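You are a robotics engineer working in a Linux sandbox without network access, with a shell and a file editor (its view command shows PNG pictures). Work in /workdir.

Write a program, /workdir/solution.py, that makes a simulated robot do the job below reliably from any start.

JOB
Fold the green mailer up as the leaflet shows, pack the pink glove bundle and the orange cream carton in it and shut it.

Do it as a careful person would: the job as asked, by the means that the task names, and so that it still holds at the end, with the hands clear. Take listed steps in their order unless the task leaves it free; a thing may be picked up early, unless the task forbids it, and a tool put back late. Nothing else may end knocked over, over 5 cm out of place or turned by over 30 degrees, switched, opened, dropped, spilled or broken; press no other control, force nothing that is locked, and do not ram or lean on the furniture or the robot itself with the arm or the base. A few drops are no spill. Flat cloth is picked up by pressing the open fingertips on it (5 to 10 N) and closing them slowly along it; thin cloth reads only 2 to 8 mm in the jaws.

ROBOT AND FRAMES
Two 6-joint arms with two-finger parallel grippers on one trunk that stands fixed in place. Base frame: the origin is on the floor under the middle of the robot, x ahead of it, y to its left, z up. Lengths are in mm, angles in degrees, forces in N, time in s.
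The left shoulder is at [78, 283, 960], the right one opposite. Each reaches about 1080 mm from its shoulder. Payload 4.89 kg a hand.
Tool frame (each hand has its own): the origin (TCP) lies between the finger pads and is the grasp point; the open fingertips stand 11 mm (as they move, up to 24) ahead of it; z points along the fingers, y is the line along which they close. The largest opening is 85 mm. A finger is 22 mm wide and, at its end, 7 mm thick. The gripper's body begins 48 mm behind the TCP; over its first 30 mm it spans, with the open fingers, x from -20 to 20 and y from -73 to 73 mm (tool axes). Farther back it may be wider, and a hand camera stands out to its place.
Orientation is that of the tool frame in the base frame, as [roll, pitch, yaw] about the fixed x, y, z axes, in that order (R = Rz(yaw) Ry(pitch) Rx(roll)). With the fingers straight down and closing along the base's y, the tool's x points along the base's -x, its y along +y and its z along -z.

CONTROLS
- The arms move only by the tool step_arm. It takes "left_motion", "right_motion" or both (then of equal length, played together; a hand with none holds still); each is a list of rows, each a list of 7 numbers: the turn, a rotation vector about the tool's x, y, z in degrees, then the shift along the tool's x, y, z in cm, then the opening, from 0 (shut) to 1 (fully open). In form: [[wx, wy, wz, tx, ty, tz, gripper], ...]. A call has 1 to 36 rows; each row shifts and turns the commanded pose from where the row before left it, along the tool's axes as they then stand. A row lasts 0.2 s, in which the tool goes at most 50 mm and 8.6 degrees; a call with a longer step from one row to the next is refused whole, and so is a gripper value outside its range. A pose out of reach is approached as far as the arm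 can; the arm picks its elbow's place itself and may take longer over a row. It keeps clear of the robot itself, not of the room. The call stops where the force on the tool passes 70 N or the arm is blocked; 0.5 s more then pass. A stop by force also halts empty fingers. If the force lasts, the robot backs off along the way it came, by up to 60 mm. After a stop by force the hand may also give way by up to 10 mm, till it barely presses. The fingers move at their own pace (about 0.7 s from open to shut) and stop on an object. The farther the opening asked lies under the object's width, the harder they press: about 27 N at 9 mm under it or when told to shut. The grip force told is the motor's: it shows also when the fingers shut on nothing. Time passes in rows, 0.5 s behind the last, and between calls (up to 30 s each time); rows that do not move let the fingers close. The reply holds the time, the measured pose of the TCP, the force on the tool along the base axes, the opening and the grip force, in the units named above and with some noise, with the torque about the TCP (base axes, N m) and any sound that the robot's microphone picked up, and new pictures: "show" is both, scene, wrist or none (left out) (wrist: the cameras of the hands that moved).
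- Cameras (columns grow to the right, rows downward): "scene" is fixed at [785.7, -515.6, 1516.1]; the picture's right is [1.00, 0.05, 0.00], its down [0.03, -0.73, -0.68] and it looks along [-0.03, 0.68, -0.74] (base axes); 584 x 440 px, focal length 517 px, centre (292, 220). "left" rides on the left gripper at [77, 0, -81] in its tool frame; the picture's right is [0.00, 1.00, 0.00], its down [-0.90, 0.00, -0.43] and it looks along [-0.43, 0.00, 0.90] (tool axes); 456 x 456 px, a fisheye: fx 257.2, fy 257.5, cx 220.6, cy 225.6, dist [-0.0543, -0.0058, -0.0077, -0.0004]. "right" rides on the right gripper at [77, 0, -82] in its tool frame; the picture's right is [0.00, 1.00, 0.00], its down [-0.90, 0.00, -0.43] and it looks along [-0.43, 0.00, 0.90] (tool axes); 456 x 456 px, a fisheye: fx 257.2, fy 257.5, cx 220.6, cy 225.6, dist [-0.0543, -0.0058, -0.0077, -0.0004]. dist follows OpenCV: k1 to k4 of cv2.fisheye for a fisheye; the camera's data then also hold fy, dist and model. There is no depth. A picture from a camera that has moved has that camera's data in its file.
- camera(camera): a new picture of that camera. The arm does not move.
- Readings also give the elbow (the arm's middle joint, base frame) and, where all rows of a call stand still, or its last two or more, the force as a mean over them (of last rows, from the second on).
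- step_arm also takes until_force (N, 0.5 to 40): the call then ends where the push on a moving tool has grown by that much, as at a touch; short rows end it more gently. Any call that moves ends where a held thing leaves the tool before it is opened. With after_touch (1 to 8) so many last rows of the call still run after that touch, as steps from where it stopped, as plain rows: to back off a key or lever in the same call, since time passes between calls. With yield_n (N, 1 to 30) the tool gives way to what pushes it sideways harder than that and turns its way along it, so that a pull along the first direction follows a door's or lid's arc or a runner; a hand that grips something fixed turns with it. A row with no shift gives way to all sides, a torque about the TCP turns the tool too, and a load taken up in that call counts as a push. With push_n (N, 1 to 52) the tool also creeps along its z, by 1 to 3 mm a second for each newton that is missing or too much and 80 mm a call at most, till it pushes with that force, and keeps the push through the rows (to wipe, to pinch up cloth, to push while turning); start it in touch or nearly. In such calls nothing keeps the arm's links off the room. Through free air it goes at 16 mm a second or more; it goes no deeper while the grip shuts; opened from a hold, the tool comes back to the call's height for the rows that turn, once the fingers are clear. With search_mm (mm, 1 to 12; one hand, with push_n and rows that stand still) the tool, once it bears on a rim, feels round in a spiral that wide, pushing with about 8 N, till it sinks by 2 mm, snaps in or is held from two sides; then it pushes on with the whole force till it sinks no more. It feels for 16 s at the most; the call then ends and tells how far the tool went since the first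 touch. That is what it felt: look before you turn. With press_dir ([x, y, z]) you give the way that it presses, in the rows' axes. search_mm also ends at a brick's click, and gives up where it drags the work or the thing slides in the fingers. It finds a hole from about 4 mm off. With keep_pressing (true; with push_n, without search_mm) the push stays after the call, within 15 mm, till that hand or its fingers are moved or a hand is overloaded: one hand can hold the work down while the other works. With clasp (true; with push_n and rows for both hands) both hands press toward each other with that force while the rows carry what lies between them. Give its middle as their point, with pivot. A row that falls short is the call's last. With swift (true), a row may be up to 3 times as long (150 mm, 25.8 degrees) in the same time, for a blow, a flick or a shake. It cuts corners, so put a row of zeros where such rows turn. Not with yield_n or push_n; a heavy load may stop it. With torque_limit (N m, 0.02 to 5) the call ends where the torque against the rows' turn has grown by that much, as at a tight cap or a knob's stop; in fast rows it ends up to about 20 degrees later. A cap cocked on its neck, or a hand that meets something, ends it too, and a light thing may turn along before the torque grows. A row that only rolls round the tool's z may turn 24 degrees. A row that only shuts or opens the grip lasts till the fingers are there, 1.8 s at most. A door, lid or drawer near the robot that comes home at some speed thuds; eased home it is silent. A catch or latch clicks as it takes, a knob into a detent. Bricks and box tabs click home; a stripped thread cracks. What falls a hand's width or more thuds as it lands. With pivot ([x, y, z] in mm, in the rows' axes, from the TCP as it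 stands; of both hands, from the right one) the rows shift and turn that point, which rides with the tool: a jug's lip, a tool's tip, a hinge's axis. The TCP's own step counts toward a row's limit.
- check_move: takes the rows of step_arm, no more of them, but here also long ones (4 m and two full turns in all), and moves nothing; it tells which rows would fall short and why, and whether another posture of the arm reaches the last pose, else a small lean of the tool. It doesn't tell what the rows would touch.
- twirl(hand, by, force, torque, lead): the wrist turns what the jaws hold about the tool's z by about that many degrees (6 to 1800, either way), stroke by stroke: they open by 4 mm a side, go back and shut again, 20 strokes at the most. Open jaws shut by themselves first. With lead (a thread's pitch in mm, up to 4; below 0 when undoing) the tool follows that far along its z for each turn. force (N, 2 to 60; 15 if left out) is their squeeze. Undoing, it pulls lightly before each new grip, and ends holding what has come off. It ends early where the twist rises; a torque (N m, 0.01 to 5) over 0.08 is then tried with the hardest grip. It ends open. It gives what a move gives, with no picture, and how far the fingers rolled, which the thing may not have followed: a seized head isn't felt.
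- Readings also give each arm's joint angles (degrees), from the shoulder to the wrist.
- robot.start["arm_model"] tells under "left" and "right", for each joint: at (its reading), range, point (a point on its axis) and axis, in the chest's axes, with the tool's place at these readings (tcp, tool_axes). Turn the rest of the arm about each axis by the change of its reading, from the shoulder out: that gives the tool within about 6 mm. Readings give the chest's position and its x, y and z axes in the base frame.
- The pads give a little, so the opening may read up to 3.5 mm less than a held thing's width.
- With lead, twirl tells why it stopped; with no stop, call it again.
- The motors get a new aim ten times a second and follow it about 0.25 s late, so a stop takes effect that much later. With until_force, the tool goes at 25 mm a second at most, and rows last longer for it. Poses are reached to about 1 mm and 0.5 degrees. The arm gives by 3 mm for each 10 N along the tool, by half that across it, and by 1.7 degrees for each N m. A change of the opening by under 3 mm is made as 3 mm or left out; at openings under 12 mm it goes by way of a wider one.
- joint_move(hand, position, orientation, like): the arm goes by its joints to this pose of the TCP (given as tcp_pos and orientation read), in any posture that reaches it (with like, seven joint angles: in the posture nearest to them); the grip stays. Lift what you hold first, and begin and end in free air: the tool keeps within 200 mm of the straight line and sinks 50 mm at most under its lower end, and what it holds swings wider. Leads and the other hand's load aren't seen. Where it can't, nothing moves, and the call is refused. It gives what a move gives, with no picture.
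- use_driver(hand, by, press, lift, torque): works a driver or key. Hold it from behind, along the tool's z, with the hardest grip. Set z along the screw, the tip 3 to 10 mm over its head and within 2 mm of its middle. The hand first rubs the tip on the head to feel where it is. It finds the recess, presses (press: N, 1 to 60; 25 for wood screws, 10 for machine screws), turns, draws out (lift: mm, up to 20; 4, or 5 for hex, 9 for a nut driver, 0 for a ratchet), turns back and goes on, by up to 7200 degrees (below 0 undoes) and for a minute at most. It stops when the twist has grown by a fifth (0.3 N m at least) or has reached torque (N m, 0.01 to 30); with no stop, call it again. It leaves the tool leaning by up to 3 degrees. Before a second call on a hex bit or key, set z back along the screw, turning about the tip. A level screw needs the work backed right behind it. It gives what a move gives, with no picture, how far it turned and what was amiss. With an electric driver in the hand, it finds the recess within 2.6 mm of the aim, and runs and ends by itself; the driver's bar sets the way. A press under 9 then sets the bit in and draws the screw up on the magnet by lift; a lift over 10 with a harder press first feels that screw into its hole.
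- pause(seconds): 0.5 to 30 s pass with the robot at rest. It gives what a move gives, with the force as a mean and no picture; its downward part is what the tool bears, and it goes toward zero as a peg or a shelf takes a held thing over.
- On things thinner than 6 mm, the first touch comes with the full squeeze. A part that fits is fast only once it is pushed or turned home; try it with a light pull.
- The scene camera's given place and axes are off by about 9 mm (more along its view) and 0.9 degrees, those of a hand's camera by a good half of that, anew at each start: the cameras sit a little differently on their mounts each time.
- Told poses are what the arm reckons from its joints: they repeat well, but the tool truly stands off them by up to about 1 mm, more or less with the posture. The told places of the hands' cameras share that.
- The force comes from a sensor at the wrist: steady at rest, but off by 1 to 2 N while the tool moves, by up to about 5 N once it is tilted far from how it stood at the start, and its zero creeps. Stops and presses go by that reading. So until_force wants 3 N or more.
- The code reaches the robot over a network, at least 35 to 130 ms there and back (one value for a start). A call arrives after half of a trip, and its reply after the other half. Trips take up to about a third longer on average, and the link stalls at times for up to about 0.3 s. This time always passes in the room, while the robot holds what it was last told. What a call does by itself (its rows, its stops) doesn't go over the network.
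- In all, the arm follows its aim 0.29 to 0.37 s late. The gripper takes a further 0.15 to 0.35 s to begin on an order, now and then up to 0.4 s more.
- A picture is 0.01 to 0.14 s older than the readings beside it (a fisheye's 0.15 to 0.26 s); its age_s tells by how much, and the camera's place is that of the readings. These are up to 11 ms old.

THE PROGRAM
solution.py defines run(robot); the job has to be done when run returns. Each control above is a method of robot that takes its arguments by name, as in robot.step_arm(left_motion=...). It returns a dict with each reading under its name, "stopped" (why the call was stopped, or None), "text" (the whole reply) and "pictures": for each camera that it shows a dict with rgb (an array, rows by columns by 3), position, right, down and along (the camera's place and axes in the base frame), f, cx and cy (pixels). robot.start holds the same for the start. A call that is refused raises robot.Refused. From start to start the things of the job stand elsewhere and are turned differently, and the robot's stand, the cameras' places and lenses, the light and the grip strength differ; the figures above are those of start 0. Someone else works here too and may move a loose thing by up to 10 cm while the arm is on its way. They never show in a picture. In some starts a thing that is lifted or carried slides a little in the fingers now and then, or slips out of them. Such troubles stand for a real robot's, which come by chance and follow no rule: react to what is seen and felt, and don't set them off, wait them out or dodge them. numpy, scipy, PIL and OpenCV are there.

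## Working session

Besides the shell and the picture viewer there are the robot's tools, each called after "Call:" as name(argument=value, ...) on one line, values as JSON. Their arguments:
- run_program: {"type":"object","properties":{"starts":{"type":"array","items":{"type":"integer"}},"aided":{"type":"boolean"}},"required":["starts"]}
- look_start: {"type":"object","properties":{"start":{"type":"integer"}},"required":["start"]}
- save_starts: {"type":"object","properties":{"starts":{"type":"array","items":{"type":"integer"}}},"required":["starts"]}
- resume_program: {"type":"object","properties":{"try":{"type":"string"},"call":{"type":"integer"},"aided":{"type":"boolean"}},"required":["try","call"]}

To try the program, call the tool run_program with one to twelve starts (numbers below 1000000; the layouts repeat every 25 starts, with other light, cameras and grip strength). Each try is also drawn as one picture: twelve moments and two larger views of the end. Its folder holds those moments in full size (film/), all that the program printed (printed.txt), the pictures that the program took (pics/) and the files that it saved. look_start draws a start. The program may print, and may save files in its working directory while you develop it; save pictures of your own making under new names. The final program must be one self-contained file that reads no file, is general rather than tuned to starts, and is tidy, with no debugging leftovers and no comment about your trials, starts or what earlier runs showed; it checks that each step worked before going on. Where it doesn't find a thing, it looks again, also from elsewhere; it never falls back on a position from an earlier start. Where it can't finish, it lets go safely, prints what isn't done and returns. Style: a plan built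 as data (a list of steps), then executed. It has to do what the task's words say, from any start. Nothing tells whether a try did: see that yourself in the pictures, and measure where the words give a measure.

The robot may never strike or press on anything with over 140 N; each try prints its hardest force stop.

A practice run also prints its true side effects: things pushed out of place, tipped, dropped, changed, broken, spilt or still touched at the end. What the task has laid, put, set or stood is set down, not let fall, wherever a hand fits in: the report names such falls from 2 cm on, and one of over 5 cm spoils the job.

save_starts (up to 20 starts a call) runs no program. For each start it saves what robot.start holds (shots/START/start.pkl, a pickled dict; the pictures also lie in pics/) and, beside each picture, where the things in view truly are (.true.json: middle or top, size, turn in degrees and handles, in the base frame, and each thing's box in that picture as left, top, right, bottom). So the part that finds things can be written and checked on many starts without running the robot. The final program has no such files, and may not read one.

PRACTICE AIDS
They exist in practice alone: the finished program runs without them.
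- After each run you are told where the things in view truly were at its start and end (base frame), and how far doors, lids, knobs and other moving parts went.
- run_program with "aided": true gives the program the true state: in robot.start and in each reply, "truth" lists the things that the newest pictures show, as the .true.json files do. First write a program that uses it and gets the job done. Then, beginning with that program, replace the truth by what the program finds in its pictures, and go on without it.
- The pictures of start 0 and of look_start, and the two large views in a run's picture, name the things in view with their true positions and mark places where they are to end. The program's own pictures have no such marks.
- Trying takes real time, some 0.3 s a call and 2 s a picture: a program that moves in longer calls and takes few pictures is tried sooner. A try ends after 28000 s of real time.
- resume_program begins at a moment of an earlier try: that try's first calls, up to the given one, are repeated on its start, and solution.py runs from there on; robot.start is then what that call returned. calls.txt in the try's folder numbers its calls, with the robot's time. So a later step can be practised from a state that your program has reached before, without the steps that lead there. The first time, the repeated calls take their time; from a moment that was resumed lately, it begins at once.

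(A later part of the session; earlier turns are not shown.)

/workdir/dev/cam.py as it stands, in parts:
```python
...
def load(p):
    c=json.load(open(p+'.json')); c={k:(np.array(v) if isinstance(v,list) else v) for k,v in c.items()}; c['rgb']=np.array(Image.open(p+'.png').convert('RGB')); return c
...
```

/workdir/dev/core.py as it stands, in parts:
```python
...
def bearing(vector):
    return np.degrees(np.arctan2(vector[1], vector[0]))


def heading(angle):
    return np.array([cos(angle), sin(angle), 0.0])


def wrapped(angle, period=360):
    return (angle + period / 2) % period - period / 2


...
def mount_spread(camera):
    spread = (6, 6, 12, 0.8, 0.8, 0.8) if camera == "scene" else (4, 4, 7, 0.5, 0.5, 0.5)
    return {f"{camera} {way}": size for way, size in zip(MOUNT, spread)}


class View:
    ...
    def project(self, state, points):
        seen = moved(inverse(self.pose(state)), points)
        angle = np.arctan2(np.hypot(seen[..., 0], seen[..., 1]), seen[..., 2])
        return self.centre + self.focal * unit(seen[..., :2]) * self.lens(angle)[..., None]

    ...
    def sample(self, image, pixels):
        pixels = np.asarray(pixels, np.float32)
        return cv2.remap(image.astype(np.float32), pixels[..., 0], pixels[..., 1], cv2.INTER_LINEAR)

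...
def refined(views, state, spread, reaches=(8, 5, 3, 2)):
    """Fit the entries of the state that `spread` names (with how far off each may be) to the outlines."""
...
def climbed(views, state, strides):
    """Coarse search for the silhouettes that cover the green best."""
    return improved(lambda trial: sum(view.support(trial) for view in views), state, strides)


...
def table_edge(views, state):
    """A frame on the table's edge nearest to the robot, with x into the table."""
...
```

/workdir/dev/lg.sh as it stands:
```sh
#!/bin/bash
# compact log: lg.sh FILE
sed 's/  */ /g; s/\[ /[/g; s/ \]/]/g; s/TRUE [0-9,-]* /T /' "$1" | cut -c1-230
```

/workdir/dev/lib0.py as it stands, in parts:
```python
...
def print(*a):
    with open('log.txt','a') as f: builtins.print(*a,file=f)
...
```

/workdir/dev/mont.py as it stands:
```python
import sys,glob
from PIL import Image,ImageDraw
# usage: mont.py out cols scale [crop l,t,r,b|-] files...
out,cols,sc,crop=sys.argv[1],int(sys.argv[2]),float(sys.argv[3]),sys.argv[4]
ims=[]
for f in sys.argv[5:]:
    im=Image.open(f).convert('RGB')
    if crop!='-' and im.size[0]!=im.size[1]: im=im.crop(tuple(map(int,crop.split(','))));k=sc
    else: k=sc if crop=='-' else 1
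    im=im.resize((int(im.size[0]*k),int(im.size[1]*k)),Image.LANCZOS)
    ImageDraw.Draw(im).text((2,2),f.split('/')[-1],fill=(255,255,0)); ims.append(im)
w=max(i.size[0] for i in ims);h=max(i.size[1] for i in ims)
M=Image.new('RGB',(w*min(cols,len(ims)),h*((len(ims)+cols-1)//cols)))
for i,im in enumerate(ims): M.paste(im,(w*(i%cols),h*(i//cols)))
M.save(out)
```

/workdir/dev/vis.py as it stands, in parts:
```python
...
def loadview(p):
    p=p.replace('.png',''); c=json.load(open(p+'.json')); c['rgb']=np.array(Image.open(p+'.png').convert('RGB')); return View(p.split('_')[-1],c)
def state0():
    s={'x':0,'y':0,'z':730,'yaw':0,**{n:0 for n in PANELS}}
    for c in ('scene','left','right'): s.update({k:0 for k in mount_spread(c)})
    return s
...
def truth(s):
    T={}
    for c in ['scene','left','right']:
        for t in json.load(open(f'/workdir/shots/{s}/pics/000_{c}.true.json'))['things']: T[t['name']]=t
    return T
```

Call:
resume_program(try="024_start14", call=385, aided=true)

```text
start 14: the program ran to its end; ended at 735 s after 41 calls; force stops 0; side effects: none; picture: runs/025_start14/film.png
truly, at the start (base frame, mm): green mailer middle [692.0, 109.0, 731.0], turned -53.0 degrees; pink glove bundle middle [896.0, -92.0, 743.0], turned -47.0 degrees; green mailer inside top [696.0, 112.0, 733.0], turned -53.0 degrees; orange cream carton middle [998.0, 5.0, 743.0], turned -47.0 degrees; green mailer left back ear middle [697.0, 249.0, 731.0], turned to 0.0 degrees (shut 90.0, open 0.0); green mailer left lid wing middle [773.0, 294.0, 731.0], turned to 0.0 degrees (shut 90.0, open 0.0); green mailer left wall top middle [600.0, 234.0, 731.0], turned to 0.0 degrees (shut 90.0, open 0.0); green mailer left outer wall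 middle [621.0, 206.0, 731.0], turned to -0.0 degrees (shut 90.0, open 0.0); green mailer left inner wall middle [580.0, 261.0, 731.0], turned to 0.0 degrees (shut 90.0, open 0.0); green mailer back wall middle [763.0, 162.0, 731.0], turned to -0.0 degrees (shut 90.0, open 0.0); green mailer lid middle [833.0, 213.0, 731.0], turned to -0.0 degrees (shut 90.0, open 0.0); green mailer tuck flap middle [899.0, 262.0, 731.0], turned to -0.0 degrees (shut 90.0, open 0.0); green mailer left front ear middle [557.0, 146.0, 731.0], turned to -0.0 degrees (shut 90.0, open 0.0); green mailer right lid wing middle [893.0, 133.0, 731.0], turned to 0.0 degrees (shut 90.0, open 0.0); green mailer right back ear middle [827.0, 72.0, 731.0], turned to 0.0 degrees (shut 90.0, open 0.0); green mailer front wall middle [622.0, 57.0, 731.0], turned to 0.0 degrees (shut 90.0, open 0.0)
truly, at the end (base frame, mm): green mailer left wall top middle [648.0, 245.0, 794.0], turned to 93.7 degrees (shut 90.0, open 0.0); green mailer right wall top middle [649.0, 75.0, 795.0], turned to 85.1 degrees (shut 90.0, open 0.0); green mailer left outer wall middle [648.0, 248.0, 763.0], turned to 89.6 degrees (shut 90.0, open 0.0); green mailer right outer wall middle [649.0, 71.0, 763.0], turned to 89.6 degrees (shut 90.0, open 0.0); green mailer left lid wing middle [650.0, 236.0, 769.0], turned to 92.5 degrees (shut 90.0, open 0.0); green mailer left inner wall middle [648.0, 241.0, 763.0], turned to 85.6 degrees (shut 90.0, open 0.0); green mailer right lid wing middle [650.0, 84.0, 769.0], turned to 93.1 degrees (shut 90.0, open 0.0); green mailer right inner wall middle [649.0, 78.0, 764.0], turned to 94.2 degrees (shut 90.0, open 0.0); green mailer lid middle [649.0, 160.0, 792.0], turned to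 91.4 degrees (shut 90.0, open 0.0); green mailer front wall middle [592.0, 160.0, 763.0], turned to 89.3 degrees (shut 90.0, open 0.0); green mailer back wall middle [705.0, 160.0, 763.0], turned to 91.0 degrees (shut 90.0, open 0.0); small blue tray middle [947.0, -44.0, 734.0], turned -47.0 degrees; mailer leaflet middle [1054.0, 473.0, 863.0], turned -52.0 degrees
truly, parts that move: green mailer left back ear turns from 90 (shut) to 0 (open) degrees: 0 at the start, 0 to 89.5 on the way, 89.5 at the end; green mailer left lid wing turns from 90 (shut) to 0 (open) degrees: 0 at the start, 0 to 92.5 on the way, 92.5 at the end; green mailer left wall top turns from 90 (shut) to 0 (open) degrees: 0 at the start, 0 to 93.8 on the way, 93.7 at the end; green mailer left outer wall turns from 90 (shut) to 0 (open) degrees: -0 at the start, -0 to 89.6 on the way, 89.6 at the end; green mailer left inner wall turns from 90 (shut) to 0 (open) degrees: 0 at the start, 0 to 85.6 on the way, 85.6 at the end; green mailer back wall turns from 90 (shut) to 0 (open) degrees: -0 at the start, -0 to 91 on the way, 91 at the end; green mailer lid turns from 90 (shut) to 0 (open) degrees: -0 at the start, -20 to 91.4 on the way, 91.4 at the end; green mailer tuck flap turns from 90 (shut) to 0 (open) degrees: -0 at the start, -0 to 108.4 on the way, 88.2 at the end
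```

```bash
cd /workdir; dev/lg.sh runs/025_start14/log.txt; ls runs/025_start14/pics | grep png | tail -24 | tr '\n' ' '; F=$(ls runs/025_start14/pics/*_right.png | tail -9); python3 dev/mont.py tmp/m.png 5 0.8 - $F $(ls runs/025_start14/pics/*_left.png | tail -1)
```

```text
[388] seen 649.1,160.0,730.1 y0.5 bw=86.3 l=-15.1 tf=49.4 misfit 0.010 0.018 0.016 p(649,159,742 y-90 t0) o(650,159,760 y-90 t0) T y0 t0 llw=92 rlw=93
[391] holding r p[-7.8 -101.9 81.1] e[0. 0. 0.] F[-4.6 2.8 19.4] w60.5 oF[1.7 -1.7 2.2] [0.2 -0.1 -0.2] 
[395] lid 1 l p[52.7 0. 206.3] e[0.5 0. 1.8] F[0.6 -0. 3.1] w38.5 oF[-4.3 2.7 19.5] p(648,159,742 y-90 t0) o(650,159,760 y-89 t0) T y0 t0 bw=90 fw=89 llw=92 rlw=93 tf=75
[398] lid 17 l p[20.3 0.1 177.2] e[-0. 0.1 2.2] F[-0.7 1.9 6.4] w38.9 oF[-4. 2.9 19.2] p(648,159,742 y-90 t0) o(650,159,760 y-89 t0) T y0 t0 bw=91 fw=89 llw=92 l=18 rlw=93 tf=107
[401] lid 40 l p[-13. -0.4 149.4] e[-0.4 -0.4 2.] F[-1.9 -1. 4.2] w38.9 oF[-3.4 2.7 19.5] p(649,159,742 y-90 t0) o(650,159,760 y-89 t0) T y0 t0 bw=91 fw=89 llw=92 l=41 rlw=93 tf=108
[404] lid 56 l p[-33.4 -1. 126.8] e[-0.6 -1. 1.7] F[0.8 -0.8 2.7] w38.5 oF[-4. 2.6 19.4] p(649,159,742 y-90 t0) o(650,159,760 y-89 t0) T y0 t0 fw=89 llw=92 l=54 rlw=93 tf=108
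[407] lid 68 l p[-43.9 -0.8 106.3] e[-0.4 -0.8 1.1] F[0.7 -2. 1.7] w39.2 oF[-4.1 2.8 19.] p(649,159,742 y-90 t0) o(650,159,760 y-89 t0) T y0 t0 fw=89 llw=92 l=65 rlw=93 tf=108
[410] lid 78 l p[-46.8 -1.3 99.8] e[0.3 -1.3 1.] F[2.6 -1.6 0.3] w39.2 oF[-4.5 2.4 19.5] p(649,159,742 y-90 t0) o(650,159,760 y-89 t0) T y0 t0 fw=89 llw=92 l=76 rlw=93 tf=101
[413] lid 88 l p[-43.5 -1.4 93.1] e[0.1 -1.4 1.7] F[-0.8 -1.3 2.6] w39.2 oF[-4.3 2.6 19.2] p(649,159,742 y-90 t0) o(650,159,760 y-89 t0) T y0 t0 fw=89 llw=92 l=86 rlw=93 tf=94
[416] pressed l p[-43.4 -1.5 85.6] e[0. 0. 0.] F[-0.3 -0.6 4.9] w39.2 oF[-3.9 2.7 19.2] p(649,159,742 y-90 t0) o(650,159,760 y-89 t0) T y0 t0 fw=89 llw=92 l=91 rlw=93 tf=88
[419] free l p[-43.1 -1.2 184.5] e[0. 0. 0.] F[0.4 -0.8 -0.8] w39.2 oF[-4.4 2.8 19.3] p(649,159,742 y-90 t0) o(650,159,760 y-89 t0) T y0 t0 bw=91 fw=89 llw=92 l=91 rlw=93 tf=88
[426] seen 649.1,159.5,730.1 y0.3 l=82.4 misfit 0.000 0.000 0.000 TRUE bw=91 fw=89 llw=92 l=91 rlw=93 tf=88
== [426] t=734 done shut_lid left
433_scene.png 434_left.png 435_right.png 441_scene.png 442_right.png 444_scene.png 445_right.png 447_scene.png 448_right.png 450_scene.png 451_right.png 453_scene.png 454_right.png 456_scene.png 457_right.png 459_scene.png 460_right.png 462_scene.png 463_right.png 465_scene.png 466_left.png 471_scene.png 472_left.png 473_right.png 
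```

View /workdir/tmp/m.png

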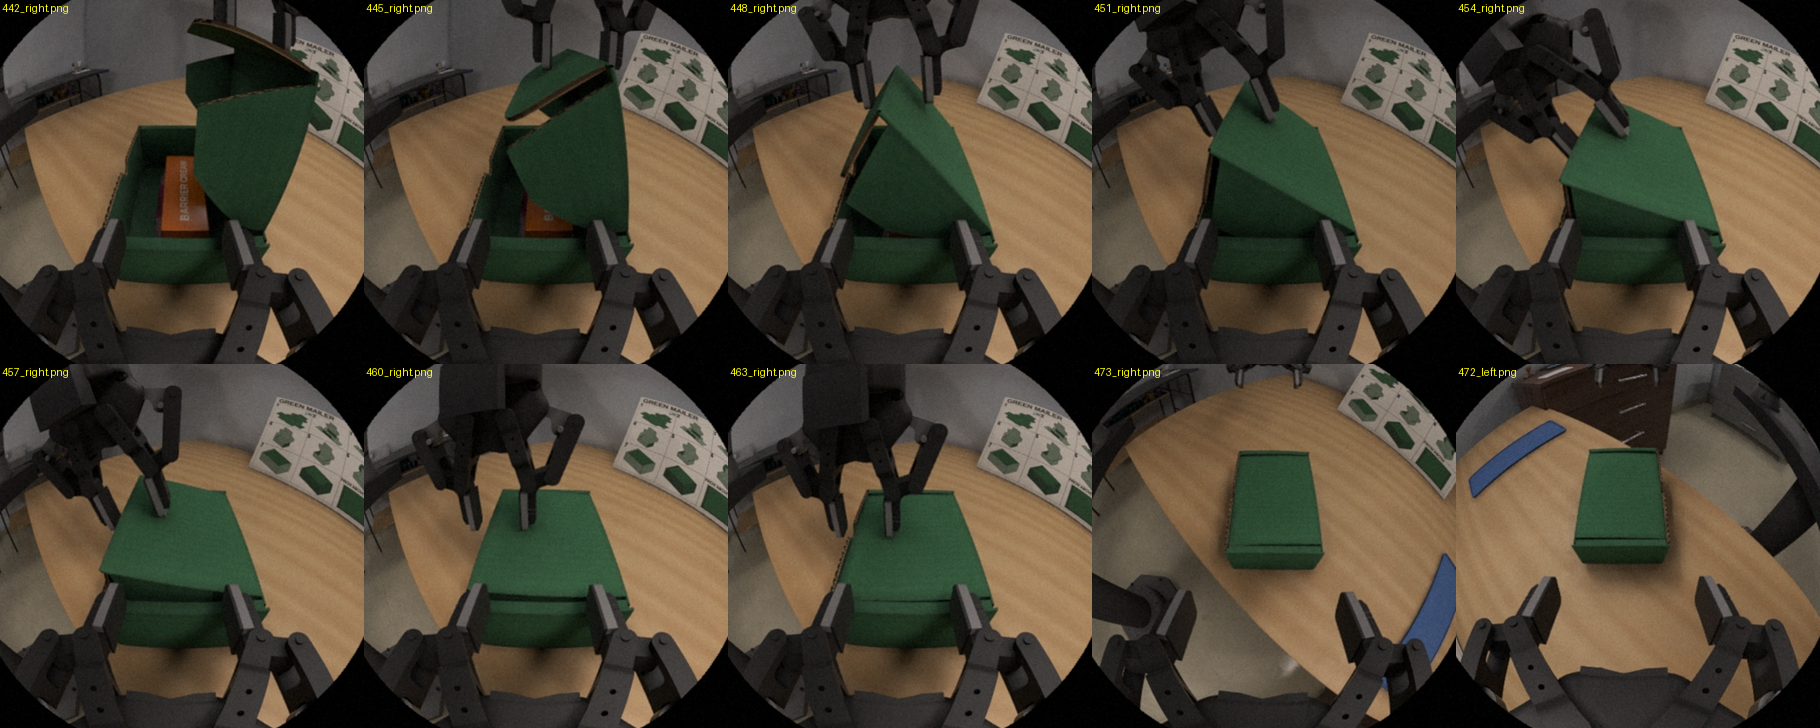

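```bash
cd /workdir
cat tmp/top.py dev/vis.py dev/handmodel.py; python3 - <<'E'
import sys; sys.path.insert(0,'dev')
from vis import *
for n in range(25):
    T=truth(n); m=T['green mailer']; a=T['pink glove bundle']; b=T['orange cream carton']
    L=[v for k,v in T.items() if 'leaf' in k]
    print(n, m['centre'][:2], round(wrapped(m['yaw']+90)), 'p',a['centre'][:2],'o',b['centre'][:2], a['yaw'], L[0]['centre'][:2] if L else '')
E
```

```text
import sys; sys.path.insert(0,'/workdir/dev')
from vis import *
ims=[]
for n in map(int,sys.argv[1:]):
    xs=np.arange(1400,-100,-4.); ys=np.arange(900,-1000,-4.); G=np.stack([*np.meshgrid(xs,ys,indexing='ij'),np.full((len(xs),len(ys)),730.)],-1)
    im=np.zeros(G.shape,np.uint8)
    for c in ('right','left','scene'):
        v=loadview(f'shots/{n}/pics/000_{c}.png'); s=v.sample(v.rgb,v.project(state0(),G)); t=v.sample(v.table|v.green|v.blue,v.project(state0(),G))>.5
        m=((im.sum(2)<30)&(s.sum(2)>30))|t; im[m]=s[m]
    for y in (420,-420):
        c=(int((900-y)/4),int((1400-60)/4)); cv2.circle(im,c,920//4,(255,255,0),1); cv2.circle(im,c,4,(255,0,0),-1)
    cv2.putText(im,str(n),(5,20),0,.7,(255,255,255),2); ims.append(im)
Image.fromarray(np.vstack([np.hstack(ims[i:i+3]) for i in range(0,len(ims),3)])).save('tmp/a.png')
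import sys,json; sys.path.insert(0,'/workdir/dev')
from core import *
from PIL import Image
np.set_printoptions(precision=1,suppress=True,linewidth=200)
def loadview(p):
    p=p.replace('.png',''); c=json.load(open(p+'.json')); c['rgb']=np.array(Image.open(p+'.png').convert('RGB')); return View(p.split('_')[-1],c)
def state0():
    s={'x':0,'y':0,'z':730,'yaw':0,**{n:0 for n in PANELS}}
    for c in ('scene','left','right'): s.update({k:0 for k in mount_spread(c)})
    return s
def overlay(v,st,k=2):
    im=cv2.resize(v.rgb.astype(np.uint8),None,fx=k,fy=k,interpolation=cv2.INTER_CUBIC)
    for n,T in panel_frames(st).items():
        uv=(v.project(st,moved(T,PANELS[n].rim+Z*CARD/2))+.5)*k-.5
        cv2.polylines(im,[np.round(uv*16).astype(np.int32)],True,(255,255,0),1,cv2.LINE_AA,4)
    for p in v.outline(st,3)[2]: cv2.circle(im,tuple(np.round((p+.5)*k-.5).astype(int).tolist()),1,(255,0,0),-1)
    return im
def truth(s):
    T={}
    for c in ['scene','left','right']:
        for t in json.load(open(f'/workdir/shots/{s}/pics/000_{c}.true.json'))['things']: T[t['name']]=t
    return T
import numpy as np
def ahead(w):
    y = 37.0 - (85.3 - w) / 2
    return 11.0 + np.sqrt(57.5**2 - y**2) - 44.0
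def boxes(w):
    a=ahead(w); B={}
    for s in (1,-1):
        o=lambda p,q:sorted((s*p,s*q))
        B['finger%+d'%s]=((-11,11),o(w/2,w/2+7.5),(a-38,a))
        for i in range(4):
            f=(i+1)/4; B['knuckle%+d%d'%(s,i)]=((-19,19) if i else (-14,14),o(w/2+(12-w/2)*f*0.9,w/2+24+(62+11*w/85-w/2-24)*f),(a-38+(-66-a+38)*f,a-38+(-66-a+38)*(f-.25)))
    B['palm']=((-20,20),(-62-11*w/85,62+11*w/85),(-95,-60))
    B['palm0']=((-20,20),(-20,20),(-60,-48))
    B['body']=((-38,38),(-42,42),(-200,-78))
    B['cam']=((63,100),(-14,14),(-112,-76))
    B['mount']=((38,75),(-8,8),(-122,-100))
    B['box']=((-56,-38),(-16,16),(-122,-82))
    B['wrist']=((-45,45),(-45,45),(-295,-200))
    return B
def corners(b): return np.array([[x,y,z] for x in b[0] for y in b[1] for z in b[2]],float)
EDGES=[(i,j) for i in range(8) for j in range(i) if bin(i^j).count('1')==1]
0 [689.0, 137.0] 7 p [911.0, -111.0] o [1005.0, -8.0] -42.0 
1 [736.0, 206.0] 37 p [964.0, -30.0] o [1052.0, 79.0] -39.0 
2 [679.0, 85.0] 28 p [915.0, -111.0] o [1014.0, -12.0] -45.0 
3 [689.0, 46.0] 68 p [941.0, -211.0] o [1042.0, -114.0] -46.0 
4 [752.0, 133.0] 49 p [985.0, -108.0] o [1049.0, -232.0] -153.0 
5 [700.0, 96.0] 35 p [1071.0, -181.0] o [974.0, -81.0] 44.0 
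6 [665.0, 158.0] 29 p [915.0, -111.0] o [1014.0, -12.0] -45.0 
7 [709.0, 137.0] 42 p [880.0, -146.0] o [979.0, -47.0] -45.0 
8 [720.0, 89.0] 11 p [922.0, -120.0] o [1020.0, -20.0] -44.0 
9 [628.0, 78.0] 70 p [904.0, -176.0] o [988.0, -64.0] -37.0 
10 [491.0, -284.0] -49 p [490.0, -647.0] o [460.0, -784.0] 168.0 
11 [660.0, 149.0] 28 p [916.0, -117.0] o [1003.0, -7.0] -38.0 
12 [513.0, -313.0] -16 p [510.0, -646.0] o [650.0, -645.0] -89.0 
13 [686.0, 46.0] 76 p [880.0, -217.0] o [979.0, -118.0] -45.0 
14 [692.0, 109.0] 37 p [896.0, -92.0] o [998.0, 5.0] -47.0 
15 [658.0, 117.0] 20 p [875.0, -170.0] o [1005.0, -221.0] -111.0 
16 [737.0, 233.0] 33 p [921.0, -48.0] o [1017.0, 53.0] -44.0 
17 [740.0, 288.0] 43 p [915.0, 31.0] o [1014.0, 130.0] -45.0 
18 [686.0, 81.0] 41 p [914.0, -154.0] o [1033.0, -227.0] -121.0 
19 [672.0, 123.0] 47 p [915.0, -111.0] o [1014.0, -12.0] -45.0 
20 [638.0, 139.0] 27 p [899.0, -100.0] o [1000.0, -3.0] -46.0 
21 [584.0, -276.0] -12 p [566.0, -656.0] o [705.0, -642.0] -84.0 
22 [484.0, -318.0] 6 p [469.0, -625.0] o [609.0, -625.0] -90.0 
23 [735.0, 59.0] 43 p [915.0, -181.0] o [1014.0, -82.0] -45.0 
24 [486.0, -285.0] 8 p [519.0, -636.0] o [659.0, -638.0] -91.0 
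```

```bash
cd /workdir; python3 tmp/top.py 17 1 4 10 21 22
```

```text
(no output)
```

View /workdir/tmp/a.png

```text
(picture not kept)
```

```bash
cd /workdir; python3 dev/mont.py tmp/m.png 3 1 - shots/22/pics/000_scene.png shots/22/pics/000_left.png shots/10/pics/000_scene.png; python3 - <<'E'
import pickle,numpy as np
np.set_printoptions(precision=0,suppress=True)
st=pickle.load(open('/workdir/shots/22/start.pkl','rb')); m=st['arm_model']['left']
print(np.array(m['point'])+[0,0,960], m['range'], np.array(m['tcp'])+[0,0,960])
E
```

```text
[[  60.  420.  960.]
 [ -27.  313.  960.]
 [ -27.  313.  960.]
 [ 179.  314. 1354.]
 [ 469.   77. 1239.]
 [ 389.  -21. 1239.]
 [ 466.  -85. 1139.]] [[-170.0, 170.0], [-95.0, 112.0], [0.0, 0.0], [2.0, 164.0], [-66.0, 273.0], [-170.0, 170.0], [-175.0, 175.0]] [466. -85. 997.]
```

View /workdir/tmp/m.png

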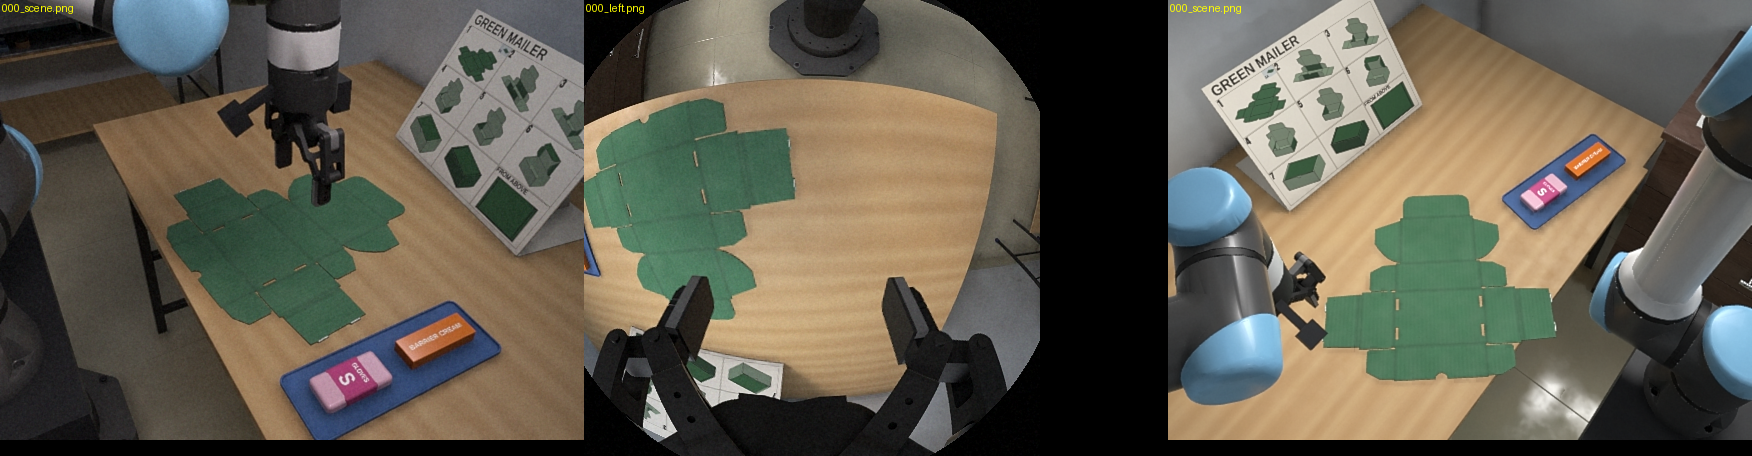

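```bash
cd /workdir; cat > tmp/plate.py <<'E'
import sys; sys.path.insert(0,'/workdir/dev')
from vis import *
ims=[]
for n,c in ((17,'left'),(17,'right'),(10,'scene'),(22,'scene')):
    xs=np.arange(500,-100,-3.); ys=np.arange(600,-600,-3.); G=np.stack([*np.meshgrid(xs,ys,indexing='ij'),np.full((len(xs),len(ys)),797.)],-1)
    v=loadview(f'shots/{n}/pics/000_{c}.png'); im=(255*(v.sample(v.rgb,v.project(state0(),G))/255)**.6).astype(np.uint8)
    for x in (100,200,300): cv2.line(im,(0,(500-x)//3),(30,(500-x)//3),(255,255,0)); cv2.line(im,(190,(500-x)//3),(210,(500-x)//3),(255,255,0))
    ims.append(im)
Image.fromarray(np.hstack(ims)).save('tmp/a.png')
E={}
for n in range(25):
    m=truth(n)['green mailer']; s=state0(); s.update(x=m['centre'][0],y=m['centre'][1],yaw=m['yaw']+90)
    V=[loadview(f'shots/{n}/pics/000_{c}.png') for c in ('scene','left','right')]
    for v in V:
        s=climbed([v],s,{f'{v.camera} pitch':.6,f'{v.camera} pan':.6}) if v.camera=='scene' else s
        s=refined([v],s,mount_spread(v.camera))
    try:
        e=table_edge(V+V,s); a=0 if s['y']<-150 else 45; E[n]=round(float(e[:3,3]@heading(a))); print(n,round(bearing(e[:,0])),E[n],end=' | ')
    except Failed as f: print(n,f)
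json.dump(E,open('dev/edges.json','w'))
E
python3 tmp/plate.py
```

```text
0 45 434 | 1 46 534 | 2 44 435 | 3 45 388 | 4 45 437 | 5 45 434 | 6 44 429 | 7 45 388 | 8 44 434 | 9 45 385 | 10 0 338 | 11 45 437 | 12 0 387 | 13 45 338 | 14 45 434 | 15 45 386 | 16 46 488 | 17 45 535 | 18 45 386 | 19 45 436 | 20 45 435 | 21 0 437 | 22 0 340 | 23 46 384 | 24 0 390 | 
```

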